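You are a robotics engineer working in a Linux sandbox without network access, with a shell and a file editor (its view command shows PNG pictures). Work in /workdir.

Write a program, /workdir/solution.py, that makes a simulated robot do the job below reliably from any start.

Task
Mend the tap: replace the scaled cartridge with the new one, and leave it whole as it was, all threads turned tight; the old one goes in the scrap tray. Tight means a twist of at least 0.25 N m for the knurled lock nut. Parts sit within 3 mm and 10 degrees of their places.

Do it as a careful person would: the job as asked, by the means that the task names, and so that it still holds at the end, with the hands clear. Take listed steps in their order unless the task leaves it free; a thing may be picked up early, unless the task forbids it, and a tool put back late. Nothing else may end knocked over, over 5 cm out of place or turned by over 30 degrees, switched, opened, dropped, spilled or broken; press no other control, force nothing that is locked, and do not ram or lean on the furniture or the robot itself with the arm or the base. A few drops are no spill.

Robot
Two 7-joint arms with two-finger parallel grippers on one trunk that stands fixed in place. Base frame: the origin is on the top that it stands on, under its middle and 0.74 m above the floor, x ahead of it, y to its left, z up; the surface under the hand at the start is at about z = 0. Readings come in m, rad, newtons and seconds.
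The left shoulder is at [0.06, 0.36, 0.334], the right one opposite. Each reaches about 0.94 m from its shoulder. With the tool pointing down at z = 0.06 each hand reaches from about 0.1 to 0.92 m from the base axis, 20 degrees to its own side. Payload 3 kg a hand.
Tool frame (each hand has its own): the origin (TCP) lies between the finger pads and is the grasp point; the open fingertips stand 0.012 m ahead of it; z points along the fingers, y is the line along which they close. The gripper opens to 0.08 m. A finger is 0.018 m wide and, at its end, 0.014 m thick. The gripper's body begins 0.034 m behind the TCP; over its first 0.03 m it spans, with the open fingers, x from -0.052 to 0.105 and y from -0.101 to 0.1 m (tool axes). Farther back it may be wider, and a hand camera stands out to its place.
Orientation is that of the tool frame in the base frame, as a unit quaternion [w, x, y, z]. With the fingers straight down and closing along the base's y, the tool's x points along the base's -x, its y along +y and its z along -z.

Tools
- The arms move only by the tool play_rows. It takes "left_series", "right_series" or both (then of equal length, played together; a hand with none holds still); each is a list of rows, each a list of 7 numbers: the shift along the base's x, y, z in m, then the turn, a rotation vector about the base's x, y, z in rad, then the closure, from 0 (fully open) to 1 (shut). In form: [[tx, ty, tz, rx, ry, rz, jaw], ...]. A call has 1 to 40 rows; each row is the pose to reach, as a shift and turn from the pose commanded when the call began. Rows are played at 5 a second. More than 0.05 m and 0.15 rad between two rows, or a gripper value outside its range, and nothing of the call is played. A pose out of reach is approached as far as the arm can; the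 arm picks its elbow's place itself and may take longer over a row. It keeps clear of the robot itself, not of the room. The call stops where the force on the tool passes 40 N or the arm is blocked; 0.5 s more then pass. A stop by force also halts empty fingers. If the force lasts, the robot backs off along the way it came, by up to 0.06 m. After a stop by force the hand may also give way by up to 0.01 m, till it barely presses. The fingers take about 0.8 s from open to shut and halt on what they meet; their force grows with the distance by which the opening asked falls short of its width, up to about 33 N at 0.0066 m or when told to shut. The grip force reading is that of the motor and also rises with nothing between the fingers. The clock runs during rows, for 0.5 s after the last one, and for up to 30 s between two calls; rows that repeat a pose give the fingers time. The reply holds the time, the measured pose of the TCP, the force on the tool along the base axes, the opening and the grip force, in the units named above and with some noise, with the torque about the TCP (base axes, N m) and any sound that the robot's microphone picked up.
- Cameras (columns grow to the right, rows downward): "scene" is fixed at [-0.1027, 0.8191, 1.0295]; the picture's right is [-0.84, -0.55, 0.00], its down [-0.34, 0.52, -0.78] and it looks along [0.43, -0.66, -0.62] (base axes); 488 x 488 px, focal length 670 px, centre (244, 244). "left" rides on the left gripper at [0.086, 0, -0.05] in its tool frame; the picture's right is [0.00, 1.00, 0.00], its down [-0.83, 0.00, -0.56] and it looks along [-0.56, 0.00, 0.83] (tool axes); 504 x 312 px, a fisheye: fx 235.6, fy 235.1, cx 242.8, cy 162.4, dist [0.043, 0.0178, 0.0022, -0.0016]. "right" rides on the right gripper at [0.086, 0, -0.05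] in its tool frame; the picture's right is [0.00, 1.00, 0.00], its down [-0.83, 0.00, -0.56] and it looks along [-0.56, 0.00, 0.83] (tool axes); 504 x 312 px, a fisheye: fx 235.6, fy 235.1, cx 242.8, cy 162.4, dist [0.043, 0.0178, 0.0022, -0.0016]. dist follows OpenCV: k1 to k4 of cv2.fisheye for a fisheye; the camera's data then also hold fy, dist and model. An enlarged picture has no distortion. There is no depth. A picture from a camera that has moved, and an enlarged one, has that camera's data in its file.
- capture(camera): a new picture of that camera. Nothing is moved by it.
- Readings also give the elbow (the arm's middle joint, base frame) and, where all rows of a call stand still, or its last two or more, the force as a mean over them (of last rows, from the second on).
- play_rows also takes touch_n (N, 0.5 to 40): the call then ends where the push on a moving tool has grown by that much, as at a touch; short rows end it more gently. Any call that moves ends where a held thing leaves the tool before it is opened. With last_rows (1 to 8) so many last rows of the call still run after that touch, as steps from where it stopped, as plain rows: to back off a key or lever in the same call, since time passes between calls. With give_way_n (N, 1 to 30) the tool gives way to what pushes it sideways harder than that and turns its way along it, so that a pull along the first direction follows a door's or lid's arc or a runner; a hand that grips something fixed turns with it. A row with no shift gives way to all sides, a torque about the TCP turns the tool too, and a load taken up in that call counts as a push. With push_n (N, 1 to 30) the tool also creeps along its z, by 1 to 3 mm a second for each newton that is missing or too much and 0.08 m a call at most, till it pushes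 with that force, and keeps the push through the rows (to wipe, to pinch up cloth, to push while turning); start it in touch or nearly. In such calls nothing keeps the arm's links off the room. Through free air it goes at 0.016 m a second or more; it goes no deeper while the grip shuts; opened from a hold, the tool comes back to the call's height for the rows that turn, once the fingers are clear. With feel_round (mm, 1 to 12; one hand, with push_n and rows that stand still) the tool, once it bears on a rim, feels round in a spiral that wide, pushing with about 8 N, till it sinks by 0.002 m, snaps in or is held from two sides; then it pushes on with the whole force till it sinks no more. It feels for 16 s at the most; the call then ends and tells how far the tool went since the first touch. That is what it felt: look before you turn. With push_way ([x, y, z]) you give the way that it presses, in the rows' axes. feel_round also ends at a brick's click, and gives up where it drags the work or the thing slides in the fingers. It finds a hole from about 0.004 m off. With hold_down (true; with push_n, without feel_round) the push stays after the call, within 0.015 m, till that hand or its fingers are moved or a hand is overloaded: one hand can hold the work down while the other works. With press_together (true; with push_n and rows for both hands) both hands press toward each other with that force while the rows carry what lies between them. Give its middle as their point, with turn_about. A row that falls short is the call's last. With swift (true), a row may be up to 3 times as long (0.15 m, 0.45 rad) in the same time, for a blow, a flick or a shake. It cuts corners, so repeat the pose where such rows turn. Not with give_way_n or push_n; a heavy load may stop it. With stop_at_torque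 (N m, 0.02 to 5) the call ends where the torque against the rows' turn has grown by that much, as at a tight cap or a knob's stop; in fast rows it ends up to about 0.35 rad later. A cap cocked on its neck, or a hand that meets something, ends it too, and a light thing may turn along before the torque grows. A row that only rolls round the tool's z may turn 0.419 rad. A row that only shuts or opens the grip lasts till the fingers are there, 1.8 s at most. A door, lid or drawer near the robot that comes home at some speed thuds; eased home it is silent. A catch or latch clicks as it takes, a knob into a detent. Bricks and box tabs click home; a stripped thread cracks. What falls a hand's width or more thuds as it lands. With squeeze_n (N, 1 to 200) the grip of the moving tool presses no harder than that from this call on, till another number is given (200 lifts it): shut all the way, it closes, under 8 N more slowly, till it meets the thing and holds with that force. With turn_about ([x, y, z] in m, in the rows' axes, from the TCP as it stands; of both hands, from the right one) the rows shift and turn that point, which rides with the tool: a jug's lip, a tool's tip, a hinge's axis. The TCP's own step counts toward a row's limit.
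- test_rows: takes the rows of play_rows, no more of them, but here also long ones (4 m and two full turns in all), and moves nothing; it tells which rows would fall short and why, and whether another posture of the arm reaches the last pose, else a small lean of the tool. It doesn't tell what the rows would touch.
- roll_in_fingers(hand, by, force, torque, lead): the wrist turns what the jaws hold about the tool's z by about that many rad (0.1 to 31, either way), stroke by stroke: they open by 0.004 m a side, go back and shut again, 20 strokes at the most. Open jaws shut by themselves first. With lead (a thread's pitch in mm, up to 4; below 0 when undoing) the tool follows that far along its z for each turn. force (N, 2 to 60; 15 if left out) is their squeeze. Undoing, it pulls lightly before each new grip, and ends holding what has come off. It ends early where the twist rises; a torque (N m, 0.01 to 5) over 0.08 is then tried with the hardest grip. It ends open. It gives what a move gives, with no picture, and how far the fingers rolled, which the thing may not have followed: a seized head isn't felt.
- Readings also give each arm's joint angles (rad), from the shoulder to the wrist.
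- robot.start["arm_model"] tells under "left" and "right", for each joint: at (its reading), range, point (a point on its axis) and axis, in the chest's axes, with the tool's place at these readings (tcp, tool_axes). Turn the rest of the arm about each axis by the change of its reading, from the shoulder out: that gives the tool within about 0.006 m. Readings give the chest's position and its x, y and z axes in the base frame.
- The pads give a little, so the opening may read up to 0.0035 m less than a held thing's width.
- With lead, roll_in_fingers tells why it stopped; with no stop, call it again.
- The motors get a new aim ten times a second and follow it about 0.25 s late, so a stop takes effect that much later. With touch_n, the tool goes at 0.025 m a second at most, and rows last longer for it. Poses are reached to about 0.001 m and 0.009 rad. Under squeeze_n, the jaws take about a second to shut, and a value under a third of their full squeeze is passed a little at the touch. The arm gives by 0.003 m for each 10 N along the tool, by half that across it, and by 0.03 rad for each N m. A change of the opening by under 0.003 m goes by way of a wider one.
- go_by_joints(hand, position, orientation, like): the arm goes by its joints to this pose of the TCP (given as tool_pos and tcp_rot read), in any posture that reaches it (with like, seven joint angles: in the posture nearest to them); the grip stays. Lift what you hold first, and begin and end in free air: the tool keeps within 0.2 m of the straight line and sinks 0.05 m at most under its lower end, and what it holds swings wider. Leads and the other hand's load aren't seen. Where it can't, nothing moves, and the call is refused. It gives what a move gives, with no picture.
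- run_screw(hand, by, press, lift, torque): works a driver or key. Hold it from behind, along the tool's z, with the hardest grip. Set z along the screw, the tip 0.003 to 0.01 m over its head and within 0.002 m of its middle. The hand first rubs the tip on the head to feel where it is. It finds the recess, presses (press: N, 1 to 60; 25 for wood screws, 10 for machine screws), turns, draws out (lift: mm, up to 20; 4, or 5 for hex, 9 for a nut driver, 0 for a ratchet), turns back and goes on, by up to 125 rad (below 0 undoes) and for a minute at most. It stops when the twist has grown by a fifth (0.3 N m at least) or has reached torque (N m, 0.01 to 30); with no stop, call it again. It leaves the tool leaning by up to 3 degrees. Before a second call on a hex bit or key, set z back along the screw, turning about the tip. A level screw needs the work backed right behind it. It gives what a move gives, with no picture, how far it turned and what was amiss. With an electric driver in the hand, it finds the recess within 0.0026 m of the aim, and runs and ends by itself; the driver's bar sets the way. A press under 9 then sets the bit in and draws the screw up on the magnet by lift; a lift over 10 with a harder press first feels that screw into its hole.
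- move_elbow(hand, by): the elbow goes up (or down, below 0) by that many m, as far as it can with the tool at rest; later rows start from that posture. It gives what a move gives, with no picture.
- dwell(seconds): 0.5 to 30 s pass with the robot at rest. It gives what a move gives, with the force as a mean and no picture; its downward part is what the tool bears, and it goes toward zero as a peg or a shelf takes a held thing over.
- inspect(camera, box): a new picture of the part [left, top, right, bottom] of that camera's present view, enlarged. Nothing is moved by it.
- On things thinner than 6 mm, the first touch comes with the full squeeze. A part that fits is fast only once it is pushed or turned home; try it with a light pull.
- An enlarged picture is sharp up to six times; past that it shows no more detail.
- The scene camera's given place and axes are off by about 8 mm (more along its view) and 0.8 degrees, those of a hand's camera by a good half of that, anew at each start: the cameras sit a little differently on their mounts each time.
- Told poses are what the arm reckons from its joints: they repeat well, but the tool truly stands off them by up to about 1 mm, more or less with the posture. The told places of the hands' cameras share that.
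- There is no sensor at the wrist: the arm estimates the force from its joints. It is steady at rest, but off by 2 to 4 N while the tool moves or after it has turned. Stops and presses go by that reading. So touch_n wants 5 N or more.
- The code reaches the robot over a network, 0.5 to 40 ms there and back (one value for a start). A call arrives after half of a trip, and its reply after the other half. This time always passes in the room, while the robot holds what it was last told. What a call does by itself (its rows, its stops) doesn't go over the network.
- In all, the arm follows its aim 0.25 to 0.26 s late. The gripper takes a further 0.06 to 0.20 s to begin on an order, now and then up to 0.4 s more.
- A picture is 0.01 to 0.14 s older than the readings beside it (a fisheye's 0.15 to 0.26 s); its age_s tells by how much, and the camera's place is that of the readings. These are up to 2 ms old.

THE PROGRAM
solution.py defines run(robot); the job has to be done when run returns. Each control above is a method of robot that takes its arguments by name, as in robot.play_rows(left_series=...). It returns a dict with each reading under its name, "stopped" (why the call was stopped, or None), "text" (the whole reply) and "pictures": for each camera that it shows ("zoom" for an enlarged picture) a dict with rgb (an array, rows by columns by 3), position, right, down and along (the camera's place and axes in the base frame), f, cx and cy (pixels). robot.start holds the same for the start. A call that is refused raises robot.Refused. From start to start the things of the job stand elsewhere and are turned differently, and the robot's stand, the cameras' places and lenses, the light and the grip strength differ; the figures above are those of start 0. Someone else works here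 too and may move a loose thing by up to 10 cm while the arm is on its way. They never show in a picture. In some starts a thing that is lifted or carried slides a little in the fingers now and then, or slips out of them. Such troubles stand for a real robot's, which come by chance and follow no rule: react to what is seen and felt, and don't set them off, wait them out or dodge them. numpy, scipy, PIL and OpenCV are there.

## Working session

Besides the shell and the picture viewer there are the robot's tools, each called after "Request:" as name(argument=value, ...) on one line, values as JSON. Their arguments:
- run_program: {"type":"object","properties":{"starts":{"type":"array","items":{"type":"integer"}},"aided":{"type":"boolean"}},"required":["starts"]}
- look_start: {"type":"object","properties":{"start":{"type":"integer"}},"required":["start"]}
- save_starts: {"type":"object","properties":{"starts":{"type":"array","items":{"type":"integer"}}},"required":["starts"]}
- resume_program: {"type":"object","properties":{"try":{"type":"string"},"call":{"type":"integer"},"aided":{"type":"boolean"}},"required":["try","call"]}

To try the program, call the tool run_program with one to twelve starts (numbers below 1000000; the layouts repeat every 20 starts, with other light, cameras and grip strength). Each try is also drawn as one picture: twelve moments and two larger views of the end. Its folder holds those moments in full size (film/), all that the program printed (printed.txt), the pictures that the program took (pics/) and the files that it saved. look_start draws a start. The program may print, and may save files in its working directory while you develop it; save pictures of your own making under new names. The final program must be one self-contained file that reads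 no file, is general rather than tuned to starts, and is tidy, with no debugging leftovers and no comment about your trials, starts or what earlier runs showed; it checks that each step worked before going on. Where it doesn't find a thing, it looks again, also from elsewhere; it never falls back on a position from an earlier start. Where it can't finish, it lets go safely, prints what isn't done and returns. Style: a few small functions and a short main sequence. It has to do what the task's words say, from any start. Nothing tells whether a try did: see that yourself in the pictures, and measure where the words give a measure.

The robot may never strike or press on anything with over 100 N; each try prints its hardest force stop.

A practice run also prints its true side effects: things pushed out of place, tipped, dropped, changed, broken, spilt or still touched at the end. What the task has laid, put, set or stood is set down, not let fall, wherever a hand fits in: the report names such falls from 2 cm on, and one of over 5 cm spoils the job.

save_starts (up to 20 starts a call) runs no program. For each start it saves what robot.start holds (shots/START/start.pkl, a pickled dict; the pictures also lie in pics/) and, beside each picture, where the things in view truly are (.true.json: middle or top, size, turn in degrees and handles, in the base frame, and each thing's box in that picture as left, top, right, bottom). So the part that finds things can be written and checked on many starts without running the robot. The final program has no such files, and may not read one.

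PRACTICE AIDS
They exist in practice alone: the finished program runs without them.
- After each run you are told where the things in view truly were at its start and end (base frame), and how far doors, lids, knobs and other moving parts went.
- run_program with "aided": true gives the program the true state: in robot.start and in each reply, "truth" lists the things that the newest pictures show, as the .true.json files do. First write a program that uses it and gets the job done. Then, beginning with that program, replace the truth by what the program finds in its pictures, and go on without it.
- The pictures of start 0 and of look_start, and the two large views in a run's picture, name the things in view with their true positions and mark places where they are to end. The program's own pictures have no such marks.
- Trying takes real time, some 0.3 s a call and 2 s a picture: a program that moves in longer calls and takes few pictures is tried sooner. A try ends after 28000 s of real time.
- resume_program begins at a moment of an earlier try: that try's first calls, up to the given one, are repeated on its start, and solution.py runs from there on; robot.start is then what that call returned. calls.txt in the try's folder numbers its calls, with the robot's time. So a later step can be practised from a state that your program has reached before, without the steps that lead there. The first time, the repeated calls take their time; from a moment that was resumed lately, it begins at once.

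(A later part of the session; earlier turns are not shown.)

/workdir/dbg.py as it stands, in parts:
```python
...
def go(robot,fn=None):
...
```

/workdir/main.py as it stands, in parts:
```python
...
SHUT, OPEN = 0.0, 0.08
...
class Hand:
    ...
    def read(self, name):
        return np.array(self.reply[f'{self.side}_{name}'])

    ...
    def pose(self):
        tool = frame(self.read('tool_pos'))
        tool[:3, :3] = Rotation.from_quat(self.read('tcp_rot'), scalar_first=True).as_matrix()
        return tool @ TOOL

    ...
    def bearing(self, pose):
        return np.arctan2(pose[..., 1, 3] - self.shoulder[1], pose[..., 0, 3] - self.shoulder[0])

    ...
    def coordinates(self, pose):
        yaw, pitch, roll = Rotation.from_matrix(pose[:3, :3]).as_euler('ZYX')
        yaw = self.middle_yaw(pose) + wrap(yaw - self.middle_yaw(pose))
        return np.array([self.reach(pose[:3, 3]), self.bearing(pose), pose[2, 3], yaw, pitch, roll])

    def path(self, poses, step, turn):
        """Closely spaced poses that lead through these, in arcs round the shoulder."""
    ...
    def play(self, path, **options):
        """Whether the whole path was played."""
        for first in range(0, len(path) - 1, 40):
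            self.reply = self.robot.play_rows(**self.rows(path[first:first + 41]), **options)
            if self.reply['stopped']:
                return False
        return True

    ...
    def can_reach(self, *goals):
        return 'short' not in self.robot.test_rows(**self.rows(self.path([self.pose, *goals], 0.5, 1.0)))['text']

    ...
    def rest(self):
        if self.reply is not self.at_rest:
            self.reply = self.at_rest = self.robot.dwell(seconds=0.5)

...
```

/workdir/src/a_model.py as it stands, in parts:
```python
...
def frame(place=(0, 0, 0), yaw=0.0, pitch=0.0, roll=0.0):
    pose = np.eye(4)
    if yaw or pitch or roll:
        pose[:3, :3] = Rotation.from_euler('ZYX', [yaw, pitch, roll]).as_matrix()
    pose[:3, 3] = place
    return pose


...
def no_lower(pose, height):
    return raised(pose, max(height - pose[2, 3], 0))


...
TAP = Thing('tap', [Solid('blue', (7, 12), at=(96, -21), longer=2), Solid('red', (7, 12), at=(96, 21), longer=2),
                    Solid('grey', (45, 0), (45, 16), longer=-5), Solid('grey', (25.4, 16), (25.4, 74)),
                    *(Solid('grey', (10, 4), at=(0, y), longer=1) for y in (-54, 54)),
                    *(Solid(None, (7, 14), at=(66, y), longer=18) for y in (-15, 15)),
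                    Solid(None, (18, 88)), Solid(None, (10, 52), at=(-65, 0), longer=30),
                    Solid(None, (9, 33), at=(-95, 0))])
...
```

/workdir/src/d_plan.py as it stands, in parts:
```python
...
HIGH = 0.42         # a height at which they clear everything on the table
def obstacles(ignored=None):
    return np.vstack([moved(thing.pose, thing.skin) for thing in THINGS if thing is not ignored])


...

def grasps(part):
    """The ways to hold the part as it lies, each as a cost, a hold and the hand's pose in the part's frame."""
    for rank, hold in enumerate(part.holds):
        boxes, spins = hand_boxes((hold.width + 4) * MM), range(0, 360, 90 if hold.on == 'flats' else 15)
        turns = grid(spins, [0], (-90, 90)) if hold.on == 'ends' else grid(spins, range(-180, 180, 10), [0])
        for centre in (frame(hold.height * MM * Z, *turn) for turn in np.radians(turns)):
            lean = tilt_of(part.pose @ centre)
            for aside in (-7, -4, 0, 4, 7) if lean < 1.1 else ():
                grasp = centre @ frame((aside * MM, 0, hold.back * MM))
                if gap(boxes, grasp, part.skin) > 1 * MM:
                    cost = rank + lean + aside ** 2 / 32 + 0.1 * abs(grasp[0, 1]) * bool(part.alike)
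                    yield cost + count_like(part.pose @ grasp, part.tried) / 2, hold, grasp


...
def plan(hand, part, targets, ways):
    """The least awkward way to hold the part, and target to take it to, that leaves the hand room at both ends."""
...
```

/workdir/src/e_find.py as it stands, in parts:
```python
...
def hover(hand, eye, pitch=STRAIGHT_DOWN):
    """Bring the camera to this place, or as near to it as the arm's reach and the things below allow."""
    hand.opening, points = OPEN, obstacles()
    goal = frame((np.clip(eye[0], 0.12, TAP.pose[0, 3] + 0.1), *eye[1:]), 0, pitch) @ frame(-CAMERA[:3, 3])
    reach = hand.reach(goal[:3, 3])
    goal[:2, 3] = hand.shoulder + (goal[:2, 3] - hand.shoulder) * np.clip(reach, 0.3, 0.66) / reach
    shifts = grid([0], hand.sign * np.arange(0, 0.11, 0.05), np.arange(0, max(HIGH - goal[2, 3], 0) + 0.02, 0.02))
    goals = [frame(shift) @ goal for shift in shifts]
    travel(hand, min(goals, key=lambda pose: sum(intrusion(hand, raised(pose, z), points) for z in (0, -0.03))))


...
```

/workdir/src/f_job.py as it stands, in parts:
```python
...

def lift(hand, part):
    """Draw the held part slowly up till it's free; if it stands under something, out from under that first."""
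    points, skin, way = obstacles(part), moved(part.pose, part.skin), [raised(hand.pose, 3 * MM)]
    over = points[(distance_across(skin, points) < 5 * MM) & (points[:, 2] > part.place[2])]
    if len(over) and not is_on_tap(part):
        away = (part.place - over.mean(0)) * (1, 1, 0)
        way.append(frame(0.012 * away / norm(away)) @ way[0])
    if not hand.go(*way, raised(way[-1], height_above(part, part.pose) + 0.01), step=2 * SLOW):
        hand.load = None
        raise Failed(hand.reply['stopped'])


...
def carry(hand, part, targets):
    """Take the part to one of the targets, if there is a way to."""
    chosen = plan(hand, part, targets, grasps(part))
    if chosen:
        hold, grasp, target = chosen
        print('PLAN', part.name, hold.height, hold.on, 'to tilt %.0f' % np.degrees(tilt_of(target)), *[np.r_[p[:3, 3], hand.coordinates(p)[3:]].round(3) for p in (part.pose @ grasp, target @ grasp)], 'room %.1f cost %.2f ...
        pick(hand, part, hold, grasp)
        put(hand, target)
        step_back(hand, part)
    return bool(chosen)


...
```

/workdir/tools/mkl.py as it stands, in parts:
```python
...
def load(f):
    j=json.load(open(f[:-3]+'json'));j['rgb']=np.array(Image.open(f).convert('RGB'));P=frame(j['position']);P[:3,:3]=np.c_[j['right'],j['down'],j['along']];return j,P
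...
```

View /workdir/runs/053_start201/film.png

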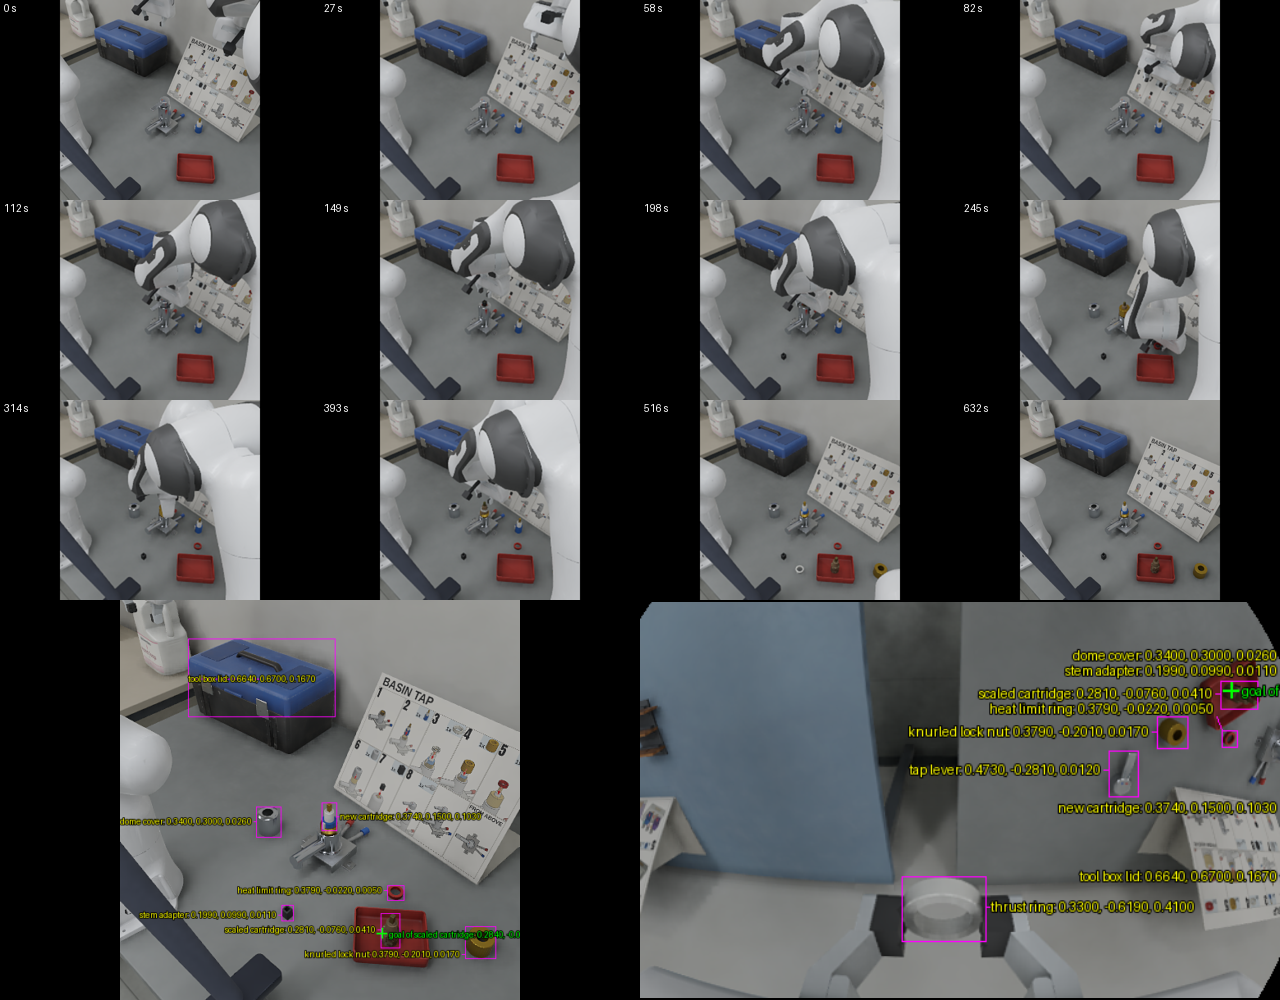

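```bash
cd /workdir && sed -n 440,531p runs/053_start201/calls.txt | sed 's/ s / /;s/play_rows/P/;s/inspect/I/;s/dwell/D/;s/test_rows/TEST/' | tr '\n' ';'; echo; echo; grep -n test_rows runs/053_start206/calls.txt | tail -22 | awk '{printf "%s:%s ",$1,$2}'; echo; echo;  grep test_rows runs/053_start209/calls.txt | awk '{printf "%s ",$1}' | cut -c1-900
cp solution.py /tmp/solution_053.py
cat > solution.py <<'E'
import sys; sys.path.insert(0,'/workdir'); sys.path.insert(0,'/workdir/tools')
import dbg,numpy as np
def exp(M,robot):
    robot.start.setdefault('pictures',{}).update(left=None,right=None)
    print(robot.start['text'])
    hand=M.Hand(robot,'right');hand.rest();print(hand.reply['text'])
    hand.opening=0 if hand.read('gripper_force')>8 else .08
    print(hand.coordinates(hand.pose))
    for d in [(0,0,.01),(0,0,-.01),(.01,0,0),(-.01,0,0),(0,.01,0),(0,-.01,0),(0,-.1,0),(0,0,.1)]:
        print(d,hand.can_reach(M.frame(d)@hand.pose))
def run(robot): dbg.go(robot,exp)
E
```

```text
440 521.8 TEST;441 521.9 TEST;442 521.9 TEST;443 522.0 TEST;444 522.2 TEST;445 522.2 TEST;446 522.3 TEST;447 522.3 TEST;448 522.5 TEST;449 522.6 TEST;450 525.3 P;451 526.3 D;452 526.3 I;453 526.4 I;454 526.5 I;455 526.6 I;456 526.7 I;457 526.8 I;458 526.9 I;459 529.6 P;460 530.6 D;461 530.6 I;462 534.0 P;463 535.0 D;464 535.0 I;465 537.8 P;466 538.8 D;467 538.8 I;468 540.6 P;469 541.6 D;470 541.6 I;471 543.8 TEST;472 543.9 TEST;473 544.0 TEST;474 544.1 TEST;475 544.1 TEST;476 544.2 TEST;477 544.3 TEST;478 544.4 TEST;479 544.4 TEST;480 544.6 TEST;481 547.4 TEST;482 547.4 TEST;483 547.6 TEST;484 547.6 TEST;485 547.8 TEST;486 547.8 TEST;487 547.9 TEST;488 548.0 TEST;489 548.2 TEST;490 548.2 TEST;491 548.3 TEST;492 548.3 TEST;493 548.5 TEST;494 548.6 TEST;495 548.6 TEST;496 548.7 TEST;497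 548.9 TEST;498 549.0 TEST;499 549.4 TEST;500 549.5 TEST;501 549.6 TEST;502 549.6 TEST;503 549.8 TEST;504 549.9 TEST;505 549.9 TEST;506 550.0 TEST;507 550.1 TEST;508 550.2 TEST;509 553.4 TEST;510 553.5 TEST;511 553.5 TEST;512 553.6 TEST;513 553.8 TEST;514 553.8 TEST;515 554.0 TEST;516 554.0 TEST;517 554.2 TEST;518 554.2 TEST;519 554.4 TEST;520 554.4 TEST;521 554.5 TEST;522 554.6 TEST;523 554.7 TEST;524 554.8 TEST;525 554.9 TEST;526 554.9 TEST;527 556.9 P;528 558.8 P;529 559.8 D;530 559.8 I;531 559.9 I;

742:742:943.3 743:743:943.4 744:744:943.4 745:745:943.5 746:746:943.5 747:747:943.6 748:748:943.6 749:749:943.6 750:750:943.7 880:880:1175.9 881:881:1175.9 909:909:1221.2 910:910:1221.2 931:931:1249.9 934:934:1252.7 937:937:1255.5 940:940:1258.3 943:943:1261.1 946:946:1263.9 949:949:1266.7 952:952:1269.5 957:957:1274.2 

65 66 93 94 124 125 154 155 240 241 277 278 337 338 484 485 486 487 488 489 490 491 492 493 494 495 496 497 498 499 500 501 502 503 504 505 506 507 508 509 510 511 512 513 514 515 516 517 518 519 520 521 522 523 524 525 526 527 528 529 530 531 532 533 534 535 536 537 538 539 540 541 542 543 577 578 579 580 611 612 650 651 652 653 654 655 656 657 658 659 660 661 662 663 664 665 666 667 668 669 670 671 672 673 674 675 676 677 678 679 680 681 682 683 684 685 686 687 688 689 690 691 692 693 694 695 696 697 698 699 700 701 702 703 704 705 706 707 708 709 710 711 734 735 736 737 738 739 740 741 742 743 744 745 746 747 748 749 750 751 752 753 754 755 756 757 758 759 760 761 762 763 764 765 766 767 768 769 770 771 772 773 774 775 776 777 778 779 780 781 782 783 784 785 786 787 788 789 790 791 792 793 794 795 819 820 821 822 823 824 825 826 827 828 829 830 831 832 833 834 835 836 837 838 839 840 
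```

Request:
resume_program(try="053_start201", call=564, aided=true)

```text
start 201: the program ran to its end; ended at 604 s after 9 calls; force stops 0; side effects: hk thrust ring is still touched; picture: runs/054_start201/film.png
truly, at the start (base frame, m): new cartridge middle [0.449, 0.026, 0.037], turned -134.0 degrees; tap lever middle [0.349, 0.15, 0.14], turned -90.0 degrees; dome cover middle [0.375, 0.15, 0.1], turned -90.0 degrees; scrap top [0.284, -0.076, 0.004], turned 127.0 degrees; leaflet middle [0.622, 0.068, 0.133], turned -96.0 degrees; tool box lid middle [0.664, 0.67, 0.167], turned to -0.0 degrees (shut 0.0, open 105.0); scrap tray middle [0.284, -0.076, 0.015], turned 127.0 degrees
truly, at the end (base frame, m): new cartridge middle [0.374, 0.15, 0.103], turned -90.0 degrees; thrust ring middle [0.303, 0.104, 0.156], turned -174.0 degrees; heat limit ring middle [0.379, -0.022, 0.005], turned -90.0 degrees; stem adapter middle [0.199, 0.099, 0.011], turned -90.0 degrees; tap lever middle [0.473, -0.281, 0.012], turned -90.0 degrees; knurled lock nut middle [0.379, -0.201, 0.017], turned -87.0 degrees; dome cover middle [0.34, 0.3, 0.026], turned -90.0 degrees; scaled cartridge middle [0.281, -0.076, 0.041], turned -90.0 degrees; scrap top [0.284, -0.076, 0.004], turned 127.0 degrees; scrap tray middle [0.284, -0.076, 0.015], turned 127.0 degrees; leaflet middle [0.622, 0.068, 0.133], turned -96.0 degrees; tool box lid middle [0.664, 0.67, 0.167], turned to -0.0 degrees (shut 0.0, open 105.0)
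truly, parts that move: tool box lid turns from 0 (shut) to 105 (open) degrees: -0 at the start, -0 to -0 on the way, -0 at the end
```

```bash
cd /workdir && cut -c1-600 runs/054*/log.txt | grep -v "^left_\|^chest"
```

```text
   !! 0 ['right hand out of reach, approached as far as the arm can: row 1 (row 1: joint 1 at its end (1 is at the shoulder); short by 0.007 m and 0.07 rad)']
time_s: 602.6
right_tool_pos: [0.304, 0.1048, 0.1659]
right_tcp_rot: [0.002, -0.057, 0.998, 0.0]
right_wrist_force: [1.8, 1.9, -1.3]
right_moment: [-0.19, 0.01, -0.21]
right_width: 0.0278
right_gripper_force: 37.2
right_joint angles: [2.857, -1.244, -1.599, 2.199, -1.321, 1.361, 1.77]
right_elbow: [0.3709, -0.3648, 0.4328]
right hand out of reach, approached as far as the arm can: row 1 (row 1: joint 1 at its end (1 is at the shoulder); short by 0.007 m and 0.07 rad)
right joints allow a turn about the tool's z of: [0.175, -5.411]
time_s: 603.9
right_tool_pos: [0.304, 0.1047, 0.166]
right_tcp_rot: [0.002, -0.057, 0.998, 0.0]
right_wrist_force: [1.2, 1.9, -1.6]
right_mean force: [1.43, 1.89, -1.42]
right_moment: [-0.19, -0.05, -0.22]
right_width: 0.0278
right_gripper_force: 36.7
right_joint angles: [2.857, -1.243, -1.599, 2.199, -1.321, 1.361, 1.77]
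right_elbow: [0.3711, -0.3652, 0.434]
[ 0.52486388  1.0872945   0.166       0.11410495 -0.00399498 -0.00022817]
(0, 0, 0.01) True
(0, 0, -0.01) True
(0.01, 0, 0) True
   !! 5 ['right hand would fall short: row 1 (row 1: joint 1 at its end (1 is at the shoulder); short by 0.004 m and 0.0 rad; another posture of the arm reaches the last pose)']
(-0.01, 0, 0) False
   !! 6 ['right hand would fall short: row 1 (row 1: joint 1 at its end (1 is at the shoulder); short by 0.01 m and 0.0 rad; another posture of the arm reaches the last pose)']
(0, 0.01, 0) False
(0, -0.01, 0) True
(0, -0.1, 0) True
(0, 0, 0.1) True
TIME 4 {'dwell': (1, 2), 'test_rows': (8, 2)}
FINAL {'new cartridge': ([0.374, 0.15, 0.103], -90.0, 0), 'tap lever': ([0.473, -0.281, 0.012], -90.0, 0), 'dome cover': ([0.34, 0.3, 0.026], -90.0, 0), 'scrap tray': ([0.284, -0.076, 0.015], 127.0, 0), 'leaflet': ([0.622, 0.068, 0.133], -96.0, 0)}
```

```bash
cd /workdir; cat > tools/post.py <<'E'
import pickle,glob,sys,numpy as np,cv2
rows=[]
for r in sum([sorted(glob.glob(f'/workdir/runs/{a}*')) for a in sys.argv[1:]],[]):
    D=[]
    for f in sorted(glob.glob(r+'/fit_*.pkl')):
        d=pickle.load(open(f,'rb'))['read']
        side='left' if abs(d['left_tool_pos'][1]-.62)>.01 else 'right';p=np.array(d[side+'_tool_pos']);sh=np.array([.06,.36 if side=='left' else -.36]);v=p[:2]-sh
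        row=[np.hypot(*v),np.arctan2(v[1],v[0]),p[2],*d[side+'_joint angles'],d[side+'_elbow'][2]]
        if not D or np.abs(np.array(row)-D[-1]).max()>.01: D.append(row)
    if not D: continue
    D=np.array(D);im=np.full((150,400,3),255,np.uint8);x=np.linspace(5,395,len(D))
    for v in(-2,-1,0,1,2): cv2.line(im,(0,75-v*25),(400,75-v*25),(225,)*3)
    for y,c in((D[:,5],(0,0,255)),(D[:,4],(0,160,0)),(D[:,3],(255,0,0))): cv2.polylines(im,[np.int32(np.c_[x,75-25*y])],False,c,1,16)
    cv2.putText(im,r[-12:]+' '+side,(5,12),0,.4,(0,0,0));im[:,0]=im[0]=0;rows.append(im)
    np.save('/tmp/post_%s.npy'%r[-12:],D)
while len(rows)%4: rows.append(rows[0]*0)
cv2.imwrite('/tmp/post.png',np.vstack([np.hstack(rows[i:i+4]) for i in range(0,len(rows),4)]))
E
python tools/post.py 045 046; python - <<'E'
import pickle,glob
s=pickle.load(open(glob.glob('/workdir/shots/*/start.pkl')[0],'rb'))
for sd in('left','right'):
    m=s['arm_model'][sd];print(m)
E
```

```text
{'at': [0.04363, -0.26948, 0.08535, 2.22215, 0.02409, 1.18805, 0.11572], 'range': [[-2.86234, 2.86234], [-1.72788, 1.72788], [-2.86234, 2.86234], [0.10472, 3.03687], [-2.86234, 2.86234], [-0.57596, 3.12414], [-3.64774, 2.07694]], 'point': [[0.06, 0.36, 0.0], [0.06, 0.36, 0.0], [-0.0241, 0.3637, 0.3046], [0.0548, 0.3532, 0.3265], [0.4389, 0.3061, 0.2597], [0.4389, 0.3061, 0.2597], [0.5264, 0.2959, 0.1527]], 'axis': [[0.0, 0.0, -1.0], [0.0436, 0.999, 0.0], [0.266, -0.0116, -0.9639], [0.1255, 0.9918, 0.0227], [-0.9214, 0.1081, 0.3733], [0.1167, 0.9932, 0.0004], [-0.0002, -0.0004, 1.0]], 'slides': [False, False, False, False, False, False, False], 'tcp': [0.5264, 0.2959, 0.0527], 'tool_axes': [[-1.0, 0.0011, -0.0002], [0.0011, 1.0, 0.0004], [0.0002, 0.0004, -1.0]]}
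{'at': [0.12252, 0.09215, 0.09442, 1.96576, -0.00977, 1.08402, 0.22096], 'range': [[-2.86234, 2.86234], [-1.72788, 1.72788], [-2.86234, 2.86234], [0.10472, 3.03687], [-2.86234, 2.86234], [-0.57596, 3.12414], [-3.64774, 2.07694]], 'point': [[0.06, -0.36, 0.0], [0.06, -0.36, 0.0], [0.0889, -0.3564, 0.3147], [0.1691, -0.3387, 0.3071], [0.5381, -0.2566, 0.2004], [0.5381, -0.2566, 0.2004], [0.6239, -0.2373, 0.0934]], 'axis': [[0.0, 0.0, 1.0], [-0.1222, 0.9925, 0.0], [0.0914, 0.0113, 0.9958], [-0.2148, 0.9766, 0.0087], [0.8624, 0.1938, -0.4677], [-0.2193, 0.9757, 0.0001], [0.0, 0.0001, -1.0]], 'slides': [False, False, False, False, False, False, False], 'tcp': [0.6239, -0.2373, -0.0066], 'tool_axes': [[-1.0, -0.0001, 0.0], [-0.0001, 1.0, 0.0001], [0.0, 0.0001, -1.0]]}
```

View /tmp/post.png

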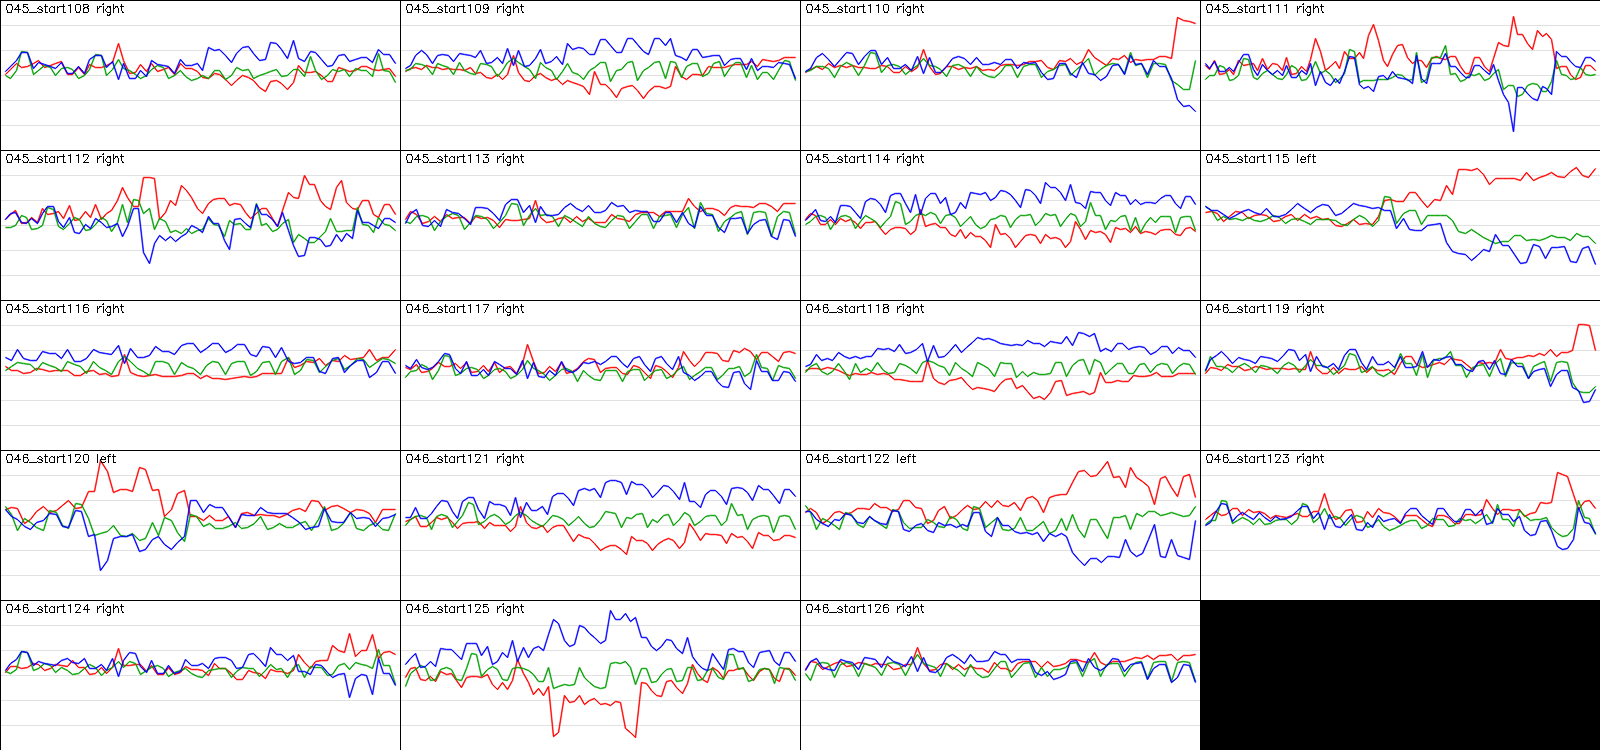

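```bash
cd /workdir && cat > solution.py <<'E'
import sys; sys.path.insert(0,'/workdir'); sys.path.insert(0,'/workdir/tools')
import dbg,numpy as np
def exp(M,robot):
    robot.start.setdefault('pictures',{}).update(left=None,right=None)
    hand=M.Hand(robot,'right');hand.opening=0
    def show(t): print(t,hand.reply['time_s'],hand.read('tool_pos'),hand.read('tcp_rot'),hand.read('joint angles'),hand.read('elbow'),hand.read('width'))
    home=M.frame((.375,.15,M.HIGH))
    def reset():
        b=-hand.sign*hand.bearing(home)
        try: hand.reply=robot.go_by_joints(hand=hand.side,position=home[:3,3].tolist(),orientation=[0,0,1,0],like=[b,0,0,2,0,1.15,b]);show('joints');return True
        except robot.Refused as e: print('REFUSED',e)
    hand.go(M.no_lower(hand.pose,M.HIGH));show('up')
    if not reset():
        hand.reply=robot.move_elbow(hand=hand.side,by=.3);show('elbow');reset()
    reset()
    for p in [(.2,-.1,.2),(.47,-.28,.2),(.25,-.14,.2),(.34,.3,.2)]:
        hand.go(M.frame((.38,0,.38),0,.6));show('hover')
        hand.go(M.frame(p));show('part')
        hand.go(M.frame((.375,.15,.2)));show('tap')
        hand.go(M.no_lower(hand.pose,M.HIGH));reset()
def run(robot): dbg.go(robot,exp)
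E
```

```text
(no output)
```

Request:
resume_program(try="053_start201", call=564, aided=true)

```text
start 201: the program ran to its end; ended at 645 s after 23 calls; force stops 0; side effects: hk thrust ring is still touched; picture: runs/055_start201/film.png
truly, at the start (base frame, m): new cartridge middle [0.449, 0.026, 0.037], turned -134.0 degrees; tap lever middle [0.349, 0.15, 0.14], turned -90.0 degrees; dome cover middle [0.375, 0.15, 0.1], turned -90.0 degrees; scrap top [0.284, -0.076, 0.004], turned 127.0 degrees; leaflet middle [0.622, 0.068, 0.133], turned -96.0 degrees; tool box lid middle [0.664, 0.67, 0.167], turned to -0.0 degrees (shut 0.0, open 105.0); scrap tray middle [0.284, -0.076, 0.015], turned 127.0 degrees
truly, at the end (base frame, m): new cartridge middle [0.374, 0.15, 0.103], turned -90.0 degrees; thrust ring middle [0.375, 0.15, 0.41], turned 180.0 degrees; heat limit ring middle [0.379, -0.022, 0.005], turned -90.0 degrees; stem adapter middle [0.199, 0.099, 0.011], turned -90.0 degrees; tap lever middle [0.473, -0.281, 0.012], turned -90.0 degrees; knurled lock nut middle [0.379, -0.201, 0.017], turned -87.0 degrees; dome cover middle [0.34, 0.3, 0.026], turned -90.0 degrees; scaled cartridge middle [0.281, -0.076, 0.041], turned -90.0 degrees; scrap top [0.284, -0.076, 0.004], turned 127.0 degrees; tool box lid middle [0.664, 0.67, 0.167], turned to -0.0 degrees (shut 0.0, open 105.0); leaflet middle [0.622, 0.068, 0.133], turned -96.0 degrees
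truly, parts that move: tool box lid turns from 0 (shut) to 105 (open) degrees: -0 at the start, -0 to -0 on the way, -0 at the end
```

```bash
cd /workdir && cut -c1-300 runs/055*/log.txt | grep -v "FINAL"
```

```text
   !! 0 ['right hand out of reach, approached as far as the arm can: row 1 (row 1: joint 1 at its end (1 is at the shoulder); short by 0.007 m and 0.07 rad)']
up 604.7 [0.3032 0.1047 0.4209] [ 0.002 -0.057  0.998  0.   ] [ 2.702 -0.74  -1.241  1.929 -0.696  1.517  1.494] [ 0.2679 -0.3719  0.5849] 0.0278
joints 608.0 [0.3747 0.1502 0.4197] [ 0.    -0.002  1.     0.001] [ 1.136  0.119 -0.126  1.695  0.016  1.328  1.002] [ 0.1189 -0.2569  0.638 ] 0.0278
joints 608.8 [0.3745 0.1502 0.4199] [ 0.    -0.002  1.     0.   ] [ 1.136  0.117 -0.126  1.695  0.016  1.33   1.004] [ 0.1189 -0.2569  0.638 ] 0.0278
   ~~ 4 610.3 thrust ring in hand [ -0.5  -0.2  10.9 -90.2   0. ] -> [ -0.7  -0.6  10.3 -90.9  35. ] at [0.375, -0.001, 0.372]
hover 610.3 [ 0.3802 -0.0004  0.3809] [-0.295  0.001  0.956  0.   ] [ 0.915  0.052 -0.239  1.869  0.375  1.702  0.634] [ 0.134 -0.295  0.645] 0.0278
   ~~ 5 612.4 thrust ring in hand [ -0.7  -0.6  10.3 -90.9  35. ] -> [ -0.5  -0.8  10.9 -90.7   0. ] at [0.201, -0.101, 0.188]
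part 612.4 [ 0.2005 -0.1002  0.1989] [-0.002  0.003  1.     0.001] [ 0.972 -0.588  0.129  3.014  0.115  0.716  1.   ] [-0.0089 -0.443   0.6419] 0.0278
tap 614.5 [0.3749 0.1505 0.2003] [ 0.     0.     1.    -0.001] [ 0.869  0.316  0.155  2.011 -0.066  0.822  1.063] [ 0.163  -0.218   0.6091] 0.0278
joints 617.3 [0.3751 0.1501 0.42  ] [ 0.     0.001  1.    -0.001] [ 1.007  0.117  0.012  1.693 -0.003  1.333  1.021] [ 0.1229 -0.2591  0.6378] 0.0278
   ~~ 9 618.8 thrust ring in hand [  0.1  -1.1  11.  -89.9   0. ] -> [ -0.4   0.   11.  -90.6  35. ] at [0.374, 0.0, 0.371]
hover 618.8 [ 0.3799 -0.0001  0.3803] [-0.296 -0.003  0.955  0.004] [ 0.787  0.049 -0.108  1.874  0.375  1.696  0.628] [ 0.135  -0.297   0.6461] 0.0278
   ~~ 10 621.4 thrust ring in hand [ -0.4   0.   11.  -90.6  35. ] -> [  0.2  -0.   11.  -90.7   0. ] at [0.47, -0.28, 0.189]
part 621.4 [ 0.4702 -0.28    0.2   ] [0.001 0.003 1.    0.   ] [ 0.494 -0.175 -0.311  2.648 -0.087  0.661  0.26 ] [ 0.0921 -0.3719  0.659 ] 0.0278
tap 624.8 [0.3746 0.1502 0.1996] [-0.001 -0.001  1.    -0.001] [ 0.979  0.312  0.042  2.012 -0.017  0.82   1.028] [ 0.155  -0.2119  0.6092] 0.0278
joints 627.5 [0.3743 0.15   0.4201] [-0.001 -0.001  1.    -0.002] [ 1.086  0.119 -0.072  1.693  0.009  1.335  1.012] [ 0.121  -0.2581  0.638 ] 0.0278
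   ~~ 14 629.1 thrust ring in hand [ -0.7  -1.   10.1 -90.1   0. ] -> [ -0.8   0.   10.5 -90.7  35. ] at [0.376, 0.0, 0.371]
hover 629.1 [ 0.3813 -0.0001  0.3801] [-0.295  0.003  0.955  0.003] [ 0.864  0.051 -0.188  1.871  0.379  1.696  0.635] [ 0.135  -0.2961  0.6451] 0.0278
   ~~ 15 631.1 thrust ring in hand [ -0.8   0.   10.5 -90.7  35. ] -> [  0.2  -0.4  10.  -90.2   0. ] at [0.249, -0.141, 0.19]
part 631.1 [ 0.2492 -0.1406  0.2   ] [ 0.002 -0.002  1.    -0.002] [ 0.85  -0.613  0.014  3.03   0.003  0.724  0.855] [-0.0159 -0.4451  0.64  ] 0.0278
tap 633.5 [0.3755 0.1509 0.1996] [ 0.    -0.002  1.     0.   ] [ 0.946  0.314  0.073  2.011 -0.03   0.819  1.035] [ 0.1581 -0.214   0.6092] 0.0278
joints 636.2 [0.3749 0.1504 0.42  ] [ 0.    -0.001  1.     0.   ] [ 1.086  0.119 -0.072  1.693  0.01   1.332  1.009] [ 0.1209 -0.2579  0.638 ] 0.0278
   ~~ 19 637.8 thrust ring in hand [ -0.1  -0.4  10.  -90.1   0. ] -> [ -1.1   0.   10.8 -90.1  35. ] at [0.375, -0.001, 0.371]
hover 637.8 [ 0.3802 -0.001   0.3805] [-0.297 -0.001  0.955  0.   ] [ 0.864  0.052 -0.187  1.869  0.374  1.705  0.632] [ 0.1351 -0.296   0.645 ] 0.0278
   ~~ 20 640.3 thrust ring in hand [ -1.1   0.   10.8 -90.1  35. ] -> [  0.2  -0.8  10.4 -90.1   0. ] at [0.34, 0.3, 0.189]
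part 640.3 [0.3402 0.3008 0.1994] [ 0.001 -0.001  1.     0.   ] [ 1.26   0.66  -0.117  1.457  0.082  1.03   1.124] [ 0.1481 -0.1171  0.533 ] 0.0278
tap 641.9 [0.3751 0.149  0.1996] [0.    0.003 1.    0.001] [ 1.161  0.312 -0.15   2.018  0.063  0.815  0.979] [ 0.141  -0.2049  0.6099] 0.0278
joints 644.5 [0.3746 0.15   0.4203] [0.    0.    1.    0.001] [ 1.136  0.115 -0.126  1.696  0.016  1.328  1.007] [ 0.119  -0.2569  0.638 ] 0.0278
TIME 73 {'play_rows': (17, 59), 'go_by_joints': (6, 14)}
```

View /workdir/runs/053_start209/film.png

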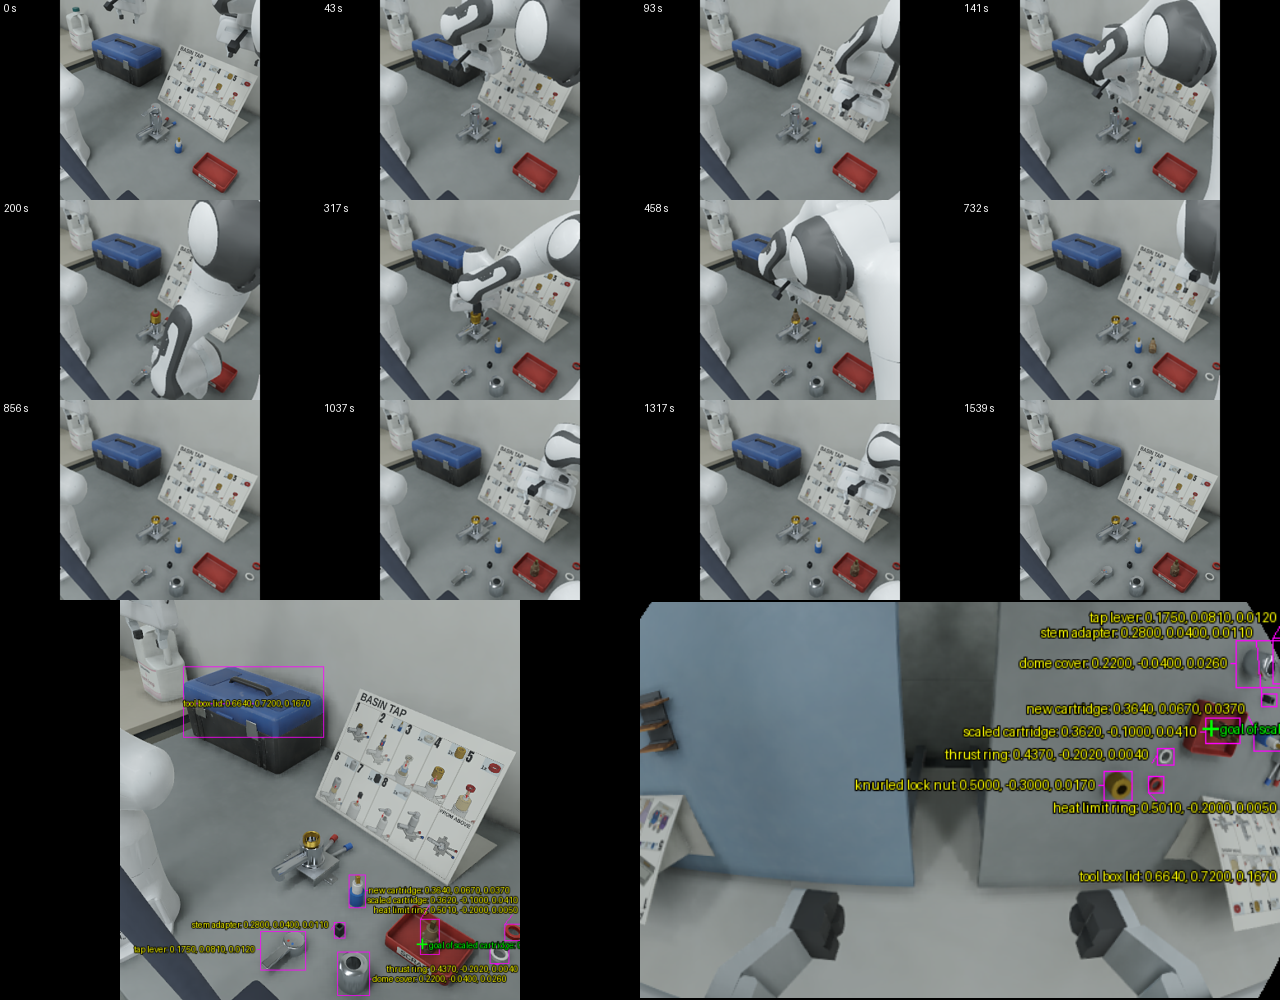

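```bash
cd /workdir && python - <<'E'
def sub(f,a,b):
    p='/workdir/src/'+f;s=open(p).read();assert s.count(a)==1,(f,a,s.count(a));open(p,'w').write(s.replace(a,b))
sub('d_plan.py','''def grasps(part):''','''def straighten(hand):
    """The elbow wanders aside as the arm works, till joints meet their ends: set it upright, high over the tap."""
    if abs(hand.read('joint angles')[2]) > 0.45:
        goal = frame(TAP.pose[:3, 3] + HIGH * Z)
        turn = float(-hand.sign * hand.bearing(goal))
        hand.go(no_lower(hand.pose, HIGH), goal)
        with suppress(hand.robot.Refused):
            hand.reply = hand.robot.go_by_joints(hand=hand.side, position=goal[:3, 3].tolist(),
                                                 orientation=[0, 0, 1, 0], like=[turn, 0, 0, 2, 0, 1.15, turn])


def grasps(part):''')
sub('e_find.py','''    hand.opening, points = OPEN, obstacles()
''','''    straighten(hand)
    hand.opening, points = OPEN, obstacles()
''')
sub('f_job.py','''    chosen = plan(hand, part, targets, grasps(part))
''','''    straighten(hand)
    chosen = plan(hand, part, targets, grasps(part))
''')
sub('f_job.py','''        lift(hand, part)
        part.pose = hand.pose''','''        lift(hand, part)
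        straighten(hand)
        part.pose = hand.pose''')
E
tools/dev.sh; python -c "import main"; rm -f runs/03[45]*/fit_*.pkl
```

```text
(no output)
```

Request:
run_program(starts=[201,206,209,115,122,120], aided=true)

```text
start 201: the program ran to its end; ended at 985 s after 725 calls; force stops 0; side effects: none; picture: runs/056_start201/film.png
truly, at the start (base frame, m): new cartridge middle [0.449, 0.026, 0.037], turned -134.0 degrees; tap lever middle [0.349, 0.15, 0.14], turned -90.0 degrees; dome cover middle [0.375, 0.15, 0.1], turned -90.0 degrees; scrap top [0.284, -0.076, 0.004], turned 127.0 degrees; leaflet middle [0.622, 0.068, 0.133], turned -96.0 degrees; tool box lid middle [0.664, 0.67, 0.167], turned to -0.0 degrees (shut 0.0, open 105.0); scrap tray middle [0.284, -0.076, 0.015], turned 127.0 degrees
truly, at the end (base frame, m): new cartridge middle [0.373, 0.15, 0.102], turned -90.0 degrees; tap lever middle [0.349, 0.15, 0.141], turned -90.0 degrees; dome cover middle [0.375, 0.15, 0.1], turned -90.0 degrees; scaled cartridge middle [0.282, -0.077, 0.041], turned -91.0 degrees; scrap top [0.284, -0.076, 0.004], turned 127.0 degrees; tool box lid middle [0.664, 0.67, 0.167], turned to -0.0 degrees (shut 0.0, open 105.0)
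truly, parts that move: tool box lid turns from 0 (shut) to 105 (open) degrees: -0 at the start, -0 to -0 on the way, -0 at the end

start 206: the program ran to its end; ended at 877 s after 654 calls; force stops 0; side effects: none; picture: runs/056_start206/film.png
truly, at the start (base frame, m): new cartridge middle [0.082, 0.037, 0.037], turned -24.0 degrees; tap lever middle [0.299, 0.2, 0.14], turned -90.0 degrees; dome cover middle [0.325, 0.2, 0.1], turned -90.0 degrees; scrap top [0.315, -0.1, 0.004], turned -90.0 degrees; tool box lid middle [0.614, 0.72, 0.167], turned to -0.0 degrees (shut 0.0, open 105.0); leaflet middle [0.6, 0.277, 0.133], turned -85.0 degrees; scrap tray middle [0.315, -0.1, 0.015], turned -90.0 degrees
truly, at the end (base frame, m): new cartridge middle [0.324, 0.2, 0.102], turned -90.0 degrees; tap lever middle [0.299, 0.201, 0.139], turned -90.0 degrees; dome cover middle [0.325, 0.2, 0.1], turned -90.0 degrees; scaled cartridge middle [0.314, -0.1, 0.041], turned -90.0 degrees; scrap top [0.315, -0.1, 0.004], turned -90.0 degrees; tool box lid middle [0.614, 0.72, 0.167], turned to -0.0 degrees (shut 0.0, open 105.0)
truly, parts that move: tool box lid turns from 0 (shut) to 105 (open) degrees: -0 at the start, -0 to -0 on the way, -0 at the end

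start 209: the program ran to its end; ended at 1001 s after 724 calls; force stops 0; side effects: none; picture: runs/056_start209/film.png
truly, at the start (base frame, m): new cartridge middle [0.364, 0.067, 0.037], turned 151.0 degrees; tap lever middle [0.349, 0.2, 0.14], turned -90.0 degrees; dome cover middle [0.375, 0.2, 0.1], turned -90.0 degrees; scrap top [0.365, -0.1, 0.004], turned -90.0 degrees; leaflet middle [0.641, 0.15, 0.133], turned -96.0 degrees; tool box lid middle [0.664, 0.72, 0.167], turned to -0.0 degrees (shut 0.0, open 105.0); scrap tray middle [0.365, -0.1, 0.015], turned -90.0 degrees
truly, at the end (base frame, m): new cartridge middle [0.373, 0.2, 0.102], turned -90.0 degrees; tap lever middle [0.349, 0.2, 0.14], turned -90.0 degrees; dome cover middle [0.375, 0.2, 0.1], turned -90.0 degrees; scaled cartridge middle [0.364, -0.098, 0.041], turned -90.0 degrees; scrap top [0.365, -0.1, 0.004], turned -90.0 degrees; tool box lid middle [0.664, 0.72, 0.167], turned to -0.0 degrees (shut 0.0, open 105.0)
truly, parts that move: tool box lid turns from 0 (shut) to 105 (open) degrees: -0 at the start, -0 to -0 on the way, -0 at the end

start 115: the program ran to its end; ended at 879 s after 663 calls; force stops 0; side effects: none; picture: runs/056_start115/film.png
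truly, at the start (base frame, m): new cartridge middle [0.23, -0.123, 0.037], turned -17.0 degrees; tap lever middle [0.299, -0.1, 0.14], turned -90.0 degrees; dome cover middle [0.325, -0.1, 0.1], turned -90.0 degrees; scrap top [0.269, -0.325, 0.004], turned -70.0 degrees; leaflet middle [0.548, -0.223, 0.133], turned -86.0 degrees; scrap tray middle [0.269, -0.325, 0.015], turned -70.0 degrees
truly, at the end (base frame, m): tap lever middle [0.298, -0.1, 0.14], turned -89.0 degrees; dome cover middle [0.325, -0.1, 0.1], turned -90.0 degrees; scaled cartridge middle [0.266, -0.327, 0.041], turned -89.0 degrees; scrap top [0.269, -0.325, 0.004], turned -70.0 degrees; tool box lid middle [0.614, 0.42, 0.167], turned to -0.0 degrees (shut 0.0, open 105.0)
truly, parts that move: tool box lid turns from 0 (shut) to 105 (open) degrees: -0 at the start, -0 to -0 on the way, -0 at the end

start 122: the program ran to its end; ended at 879 s after 680 calls; force stops 0; side effects: none; picture: runs/056_start122/film.png
truly, at the start (base frame, m): new cartridge middle [0.153, -0.087, 0.037], turned -29.0 degrees; tap lever middle [0.349, 0.1, 0.14], turned -90.0 degrees; dome cover middle [0.375, 0.1, 0.1], turned -90.0 degrees; scrap top [0.365, -0.2, 0.004], turned -90.0 degrees; leaflet middle [0.616, 0.113, 0.133], turned -102.0 degrees; scrap tray middle [0.365, -0.2, 0.015], turned -90.0 degrees
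truly, at the end (base frame, m): tap lever middle [0.349, 0.099, 0.141], turned -90.0 degrees; dome cover middle [0.375, 0.1, 0.1], turned -90.0 degrees; scaled cartridge middle [0.365, -0.199, 0.041], turned -89.0 degrees; scrap top [0.365, -0.2, 0.004], turned -90.0 degrees; tool box lid middle [0.664, 0.62, 0.167], turned to -0.0 degrees (shut 0.0, open 105.0)
truly, parts that move: tool box lid turns from 0 (shut) to 105 (open) degrees: -0 at the start, -0 to -0 on the way, -0 at the end

start 120: the program ran to its end; ended at 938 s after 710 calls; force stops 0; side effects: none; picture: runs/056_start120/film.png
truly, at the start (base frame, m): new cartridge middle [0.208, -0.03, 0.037], turned -42.0 degrees; tap lever middle [0.299, 0.05, 0.14], turned -90.0 degrees; dome cover middle [0.325, 0.05, 0.1], turned -90.0 degrees; tool box lid middle [0.614, 0.57, 0.167], turned to -0.0 degrees (shut 0.0, open 105.0); leaflet middle [0.559, -0.004, 0.133], turned -92.0 degrees
truly, at the end (base frame, m): tap lever middle [0.299, 0.049, 0.14], turned -90.0 degrees; dome cover middle [0.325, 0.05, 0.1], turned -90.0 degrees; scaled cartridge middle [0.185, -0.17, 0.041], turned -91.0 degrees; scrap top [0.186, -0.169, 0.004], turned -23.0 degrees; tool box lid middle [0.614, 0.57, 0.167], turned to -0.0 degrees (shut 0.0, open 105.0)
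truly, parts that move: tool box lid turns from 0 (shut) to 105 (open) degrees: -0 at the start, -0 to -0 on the way, -0 at the end
```

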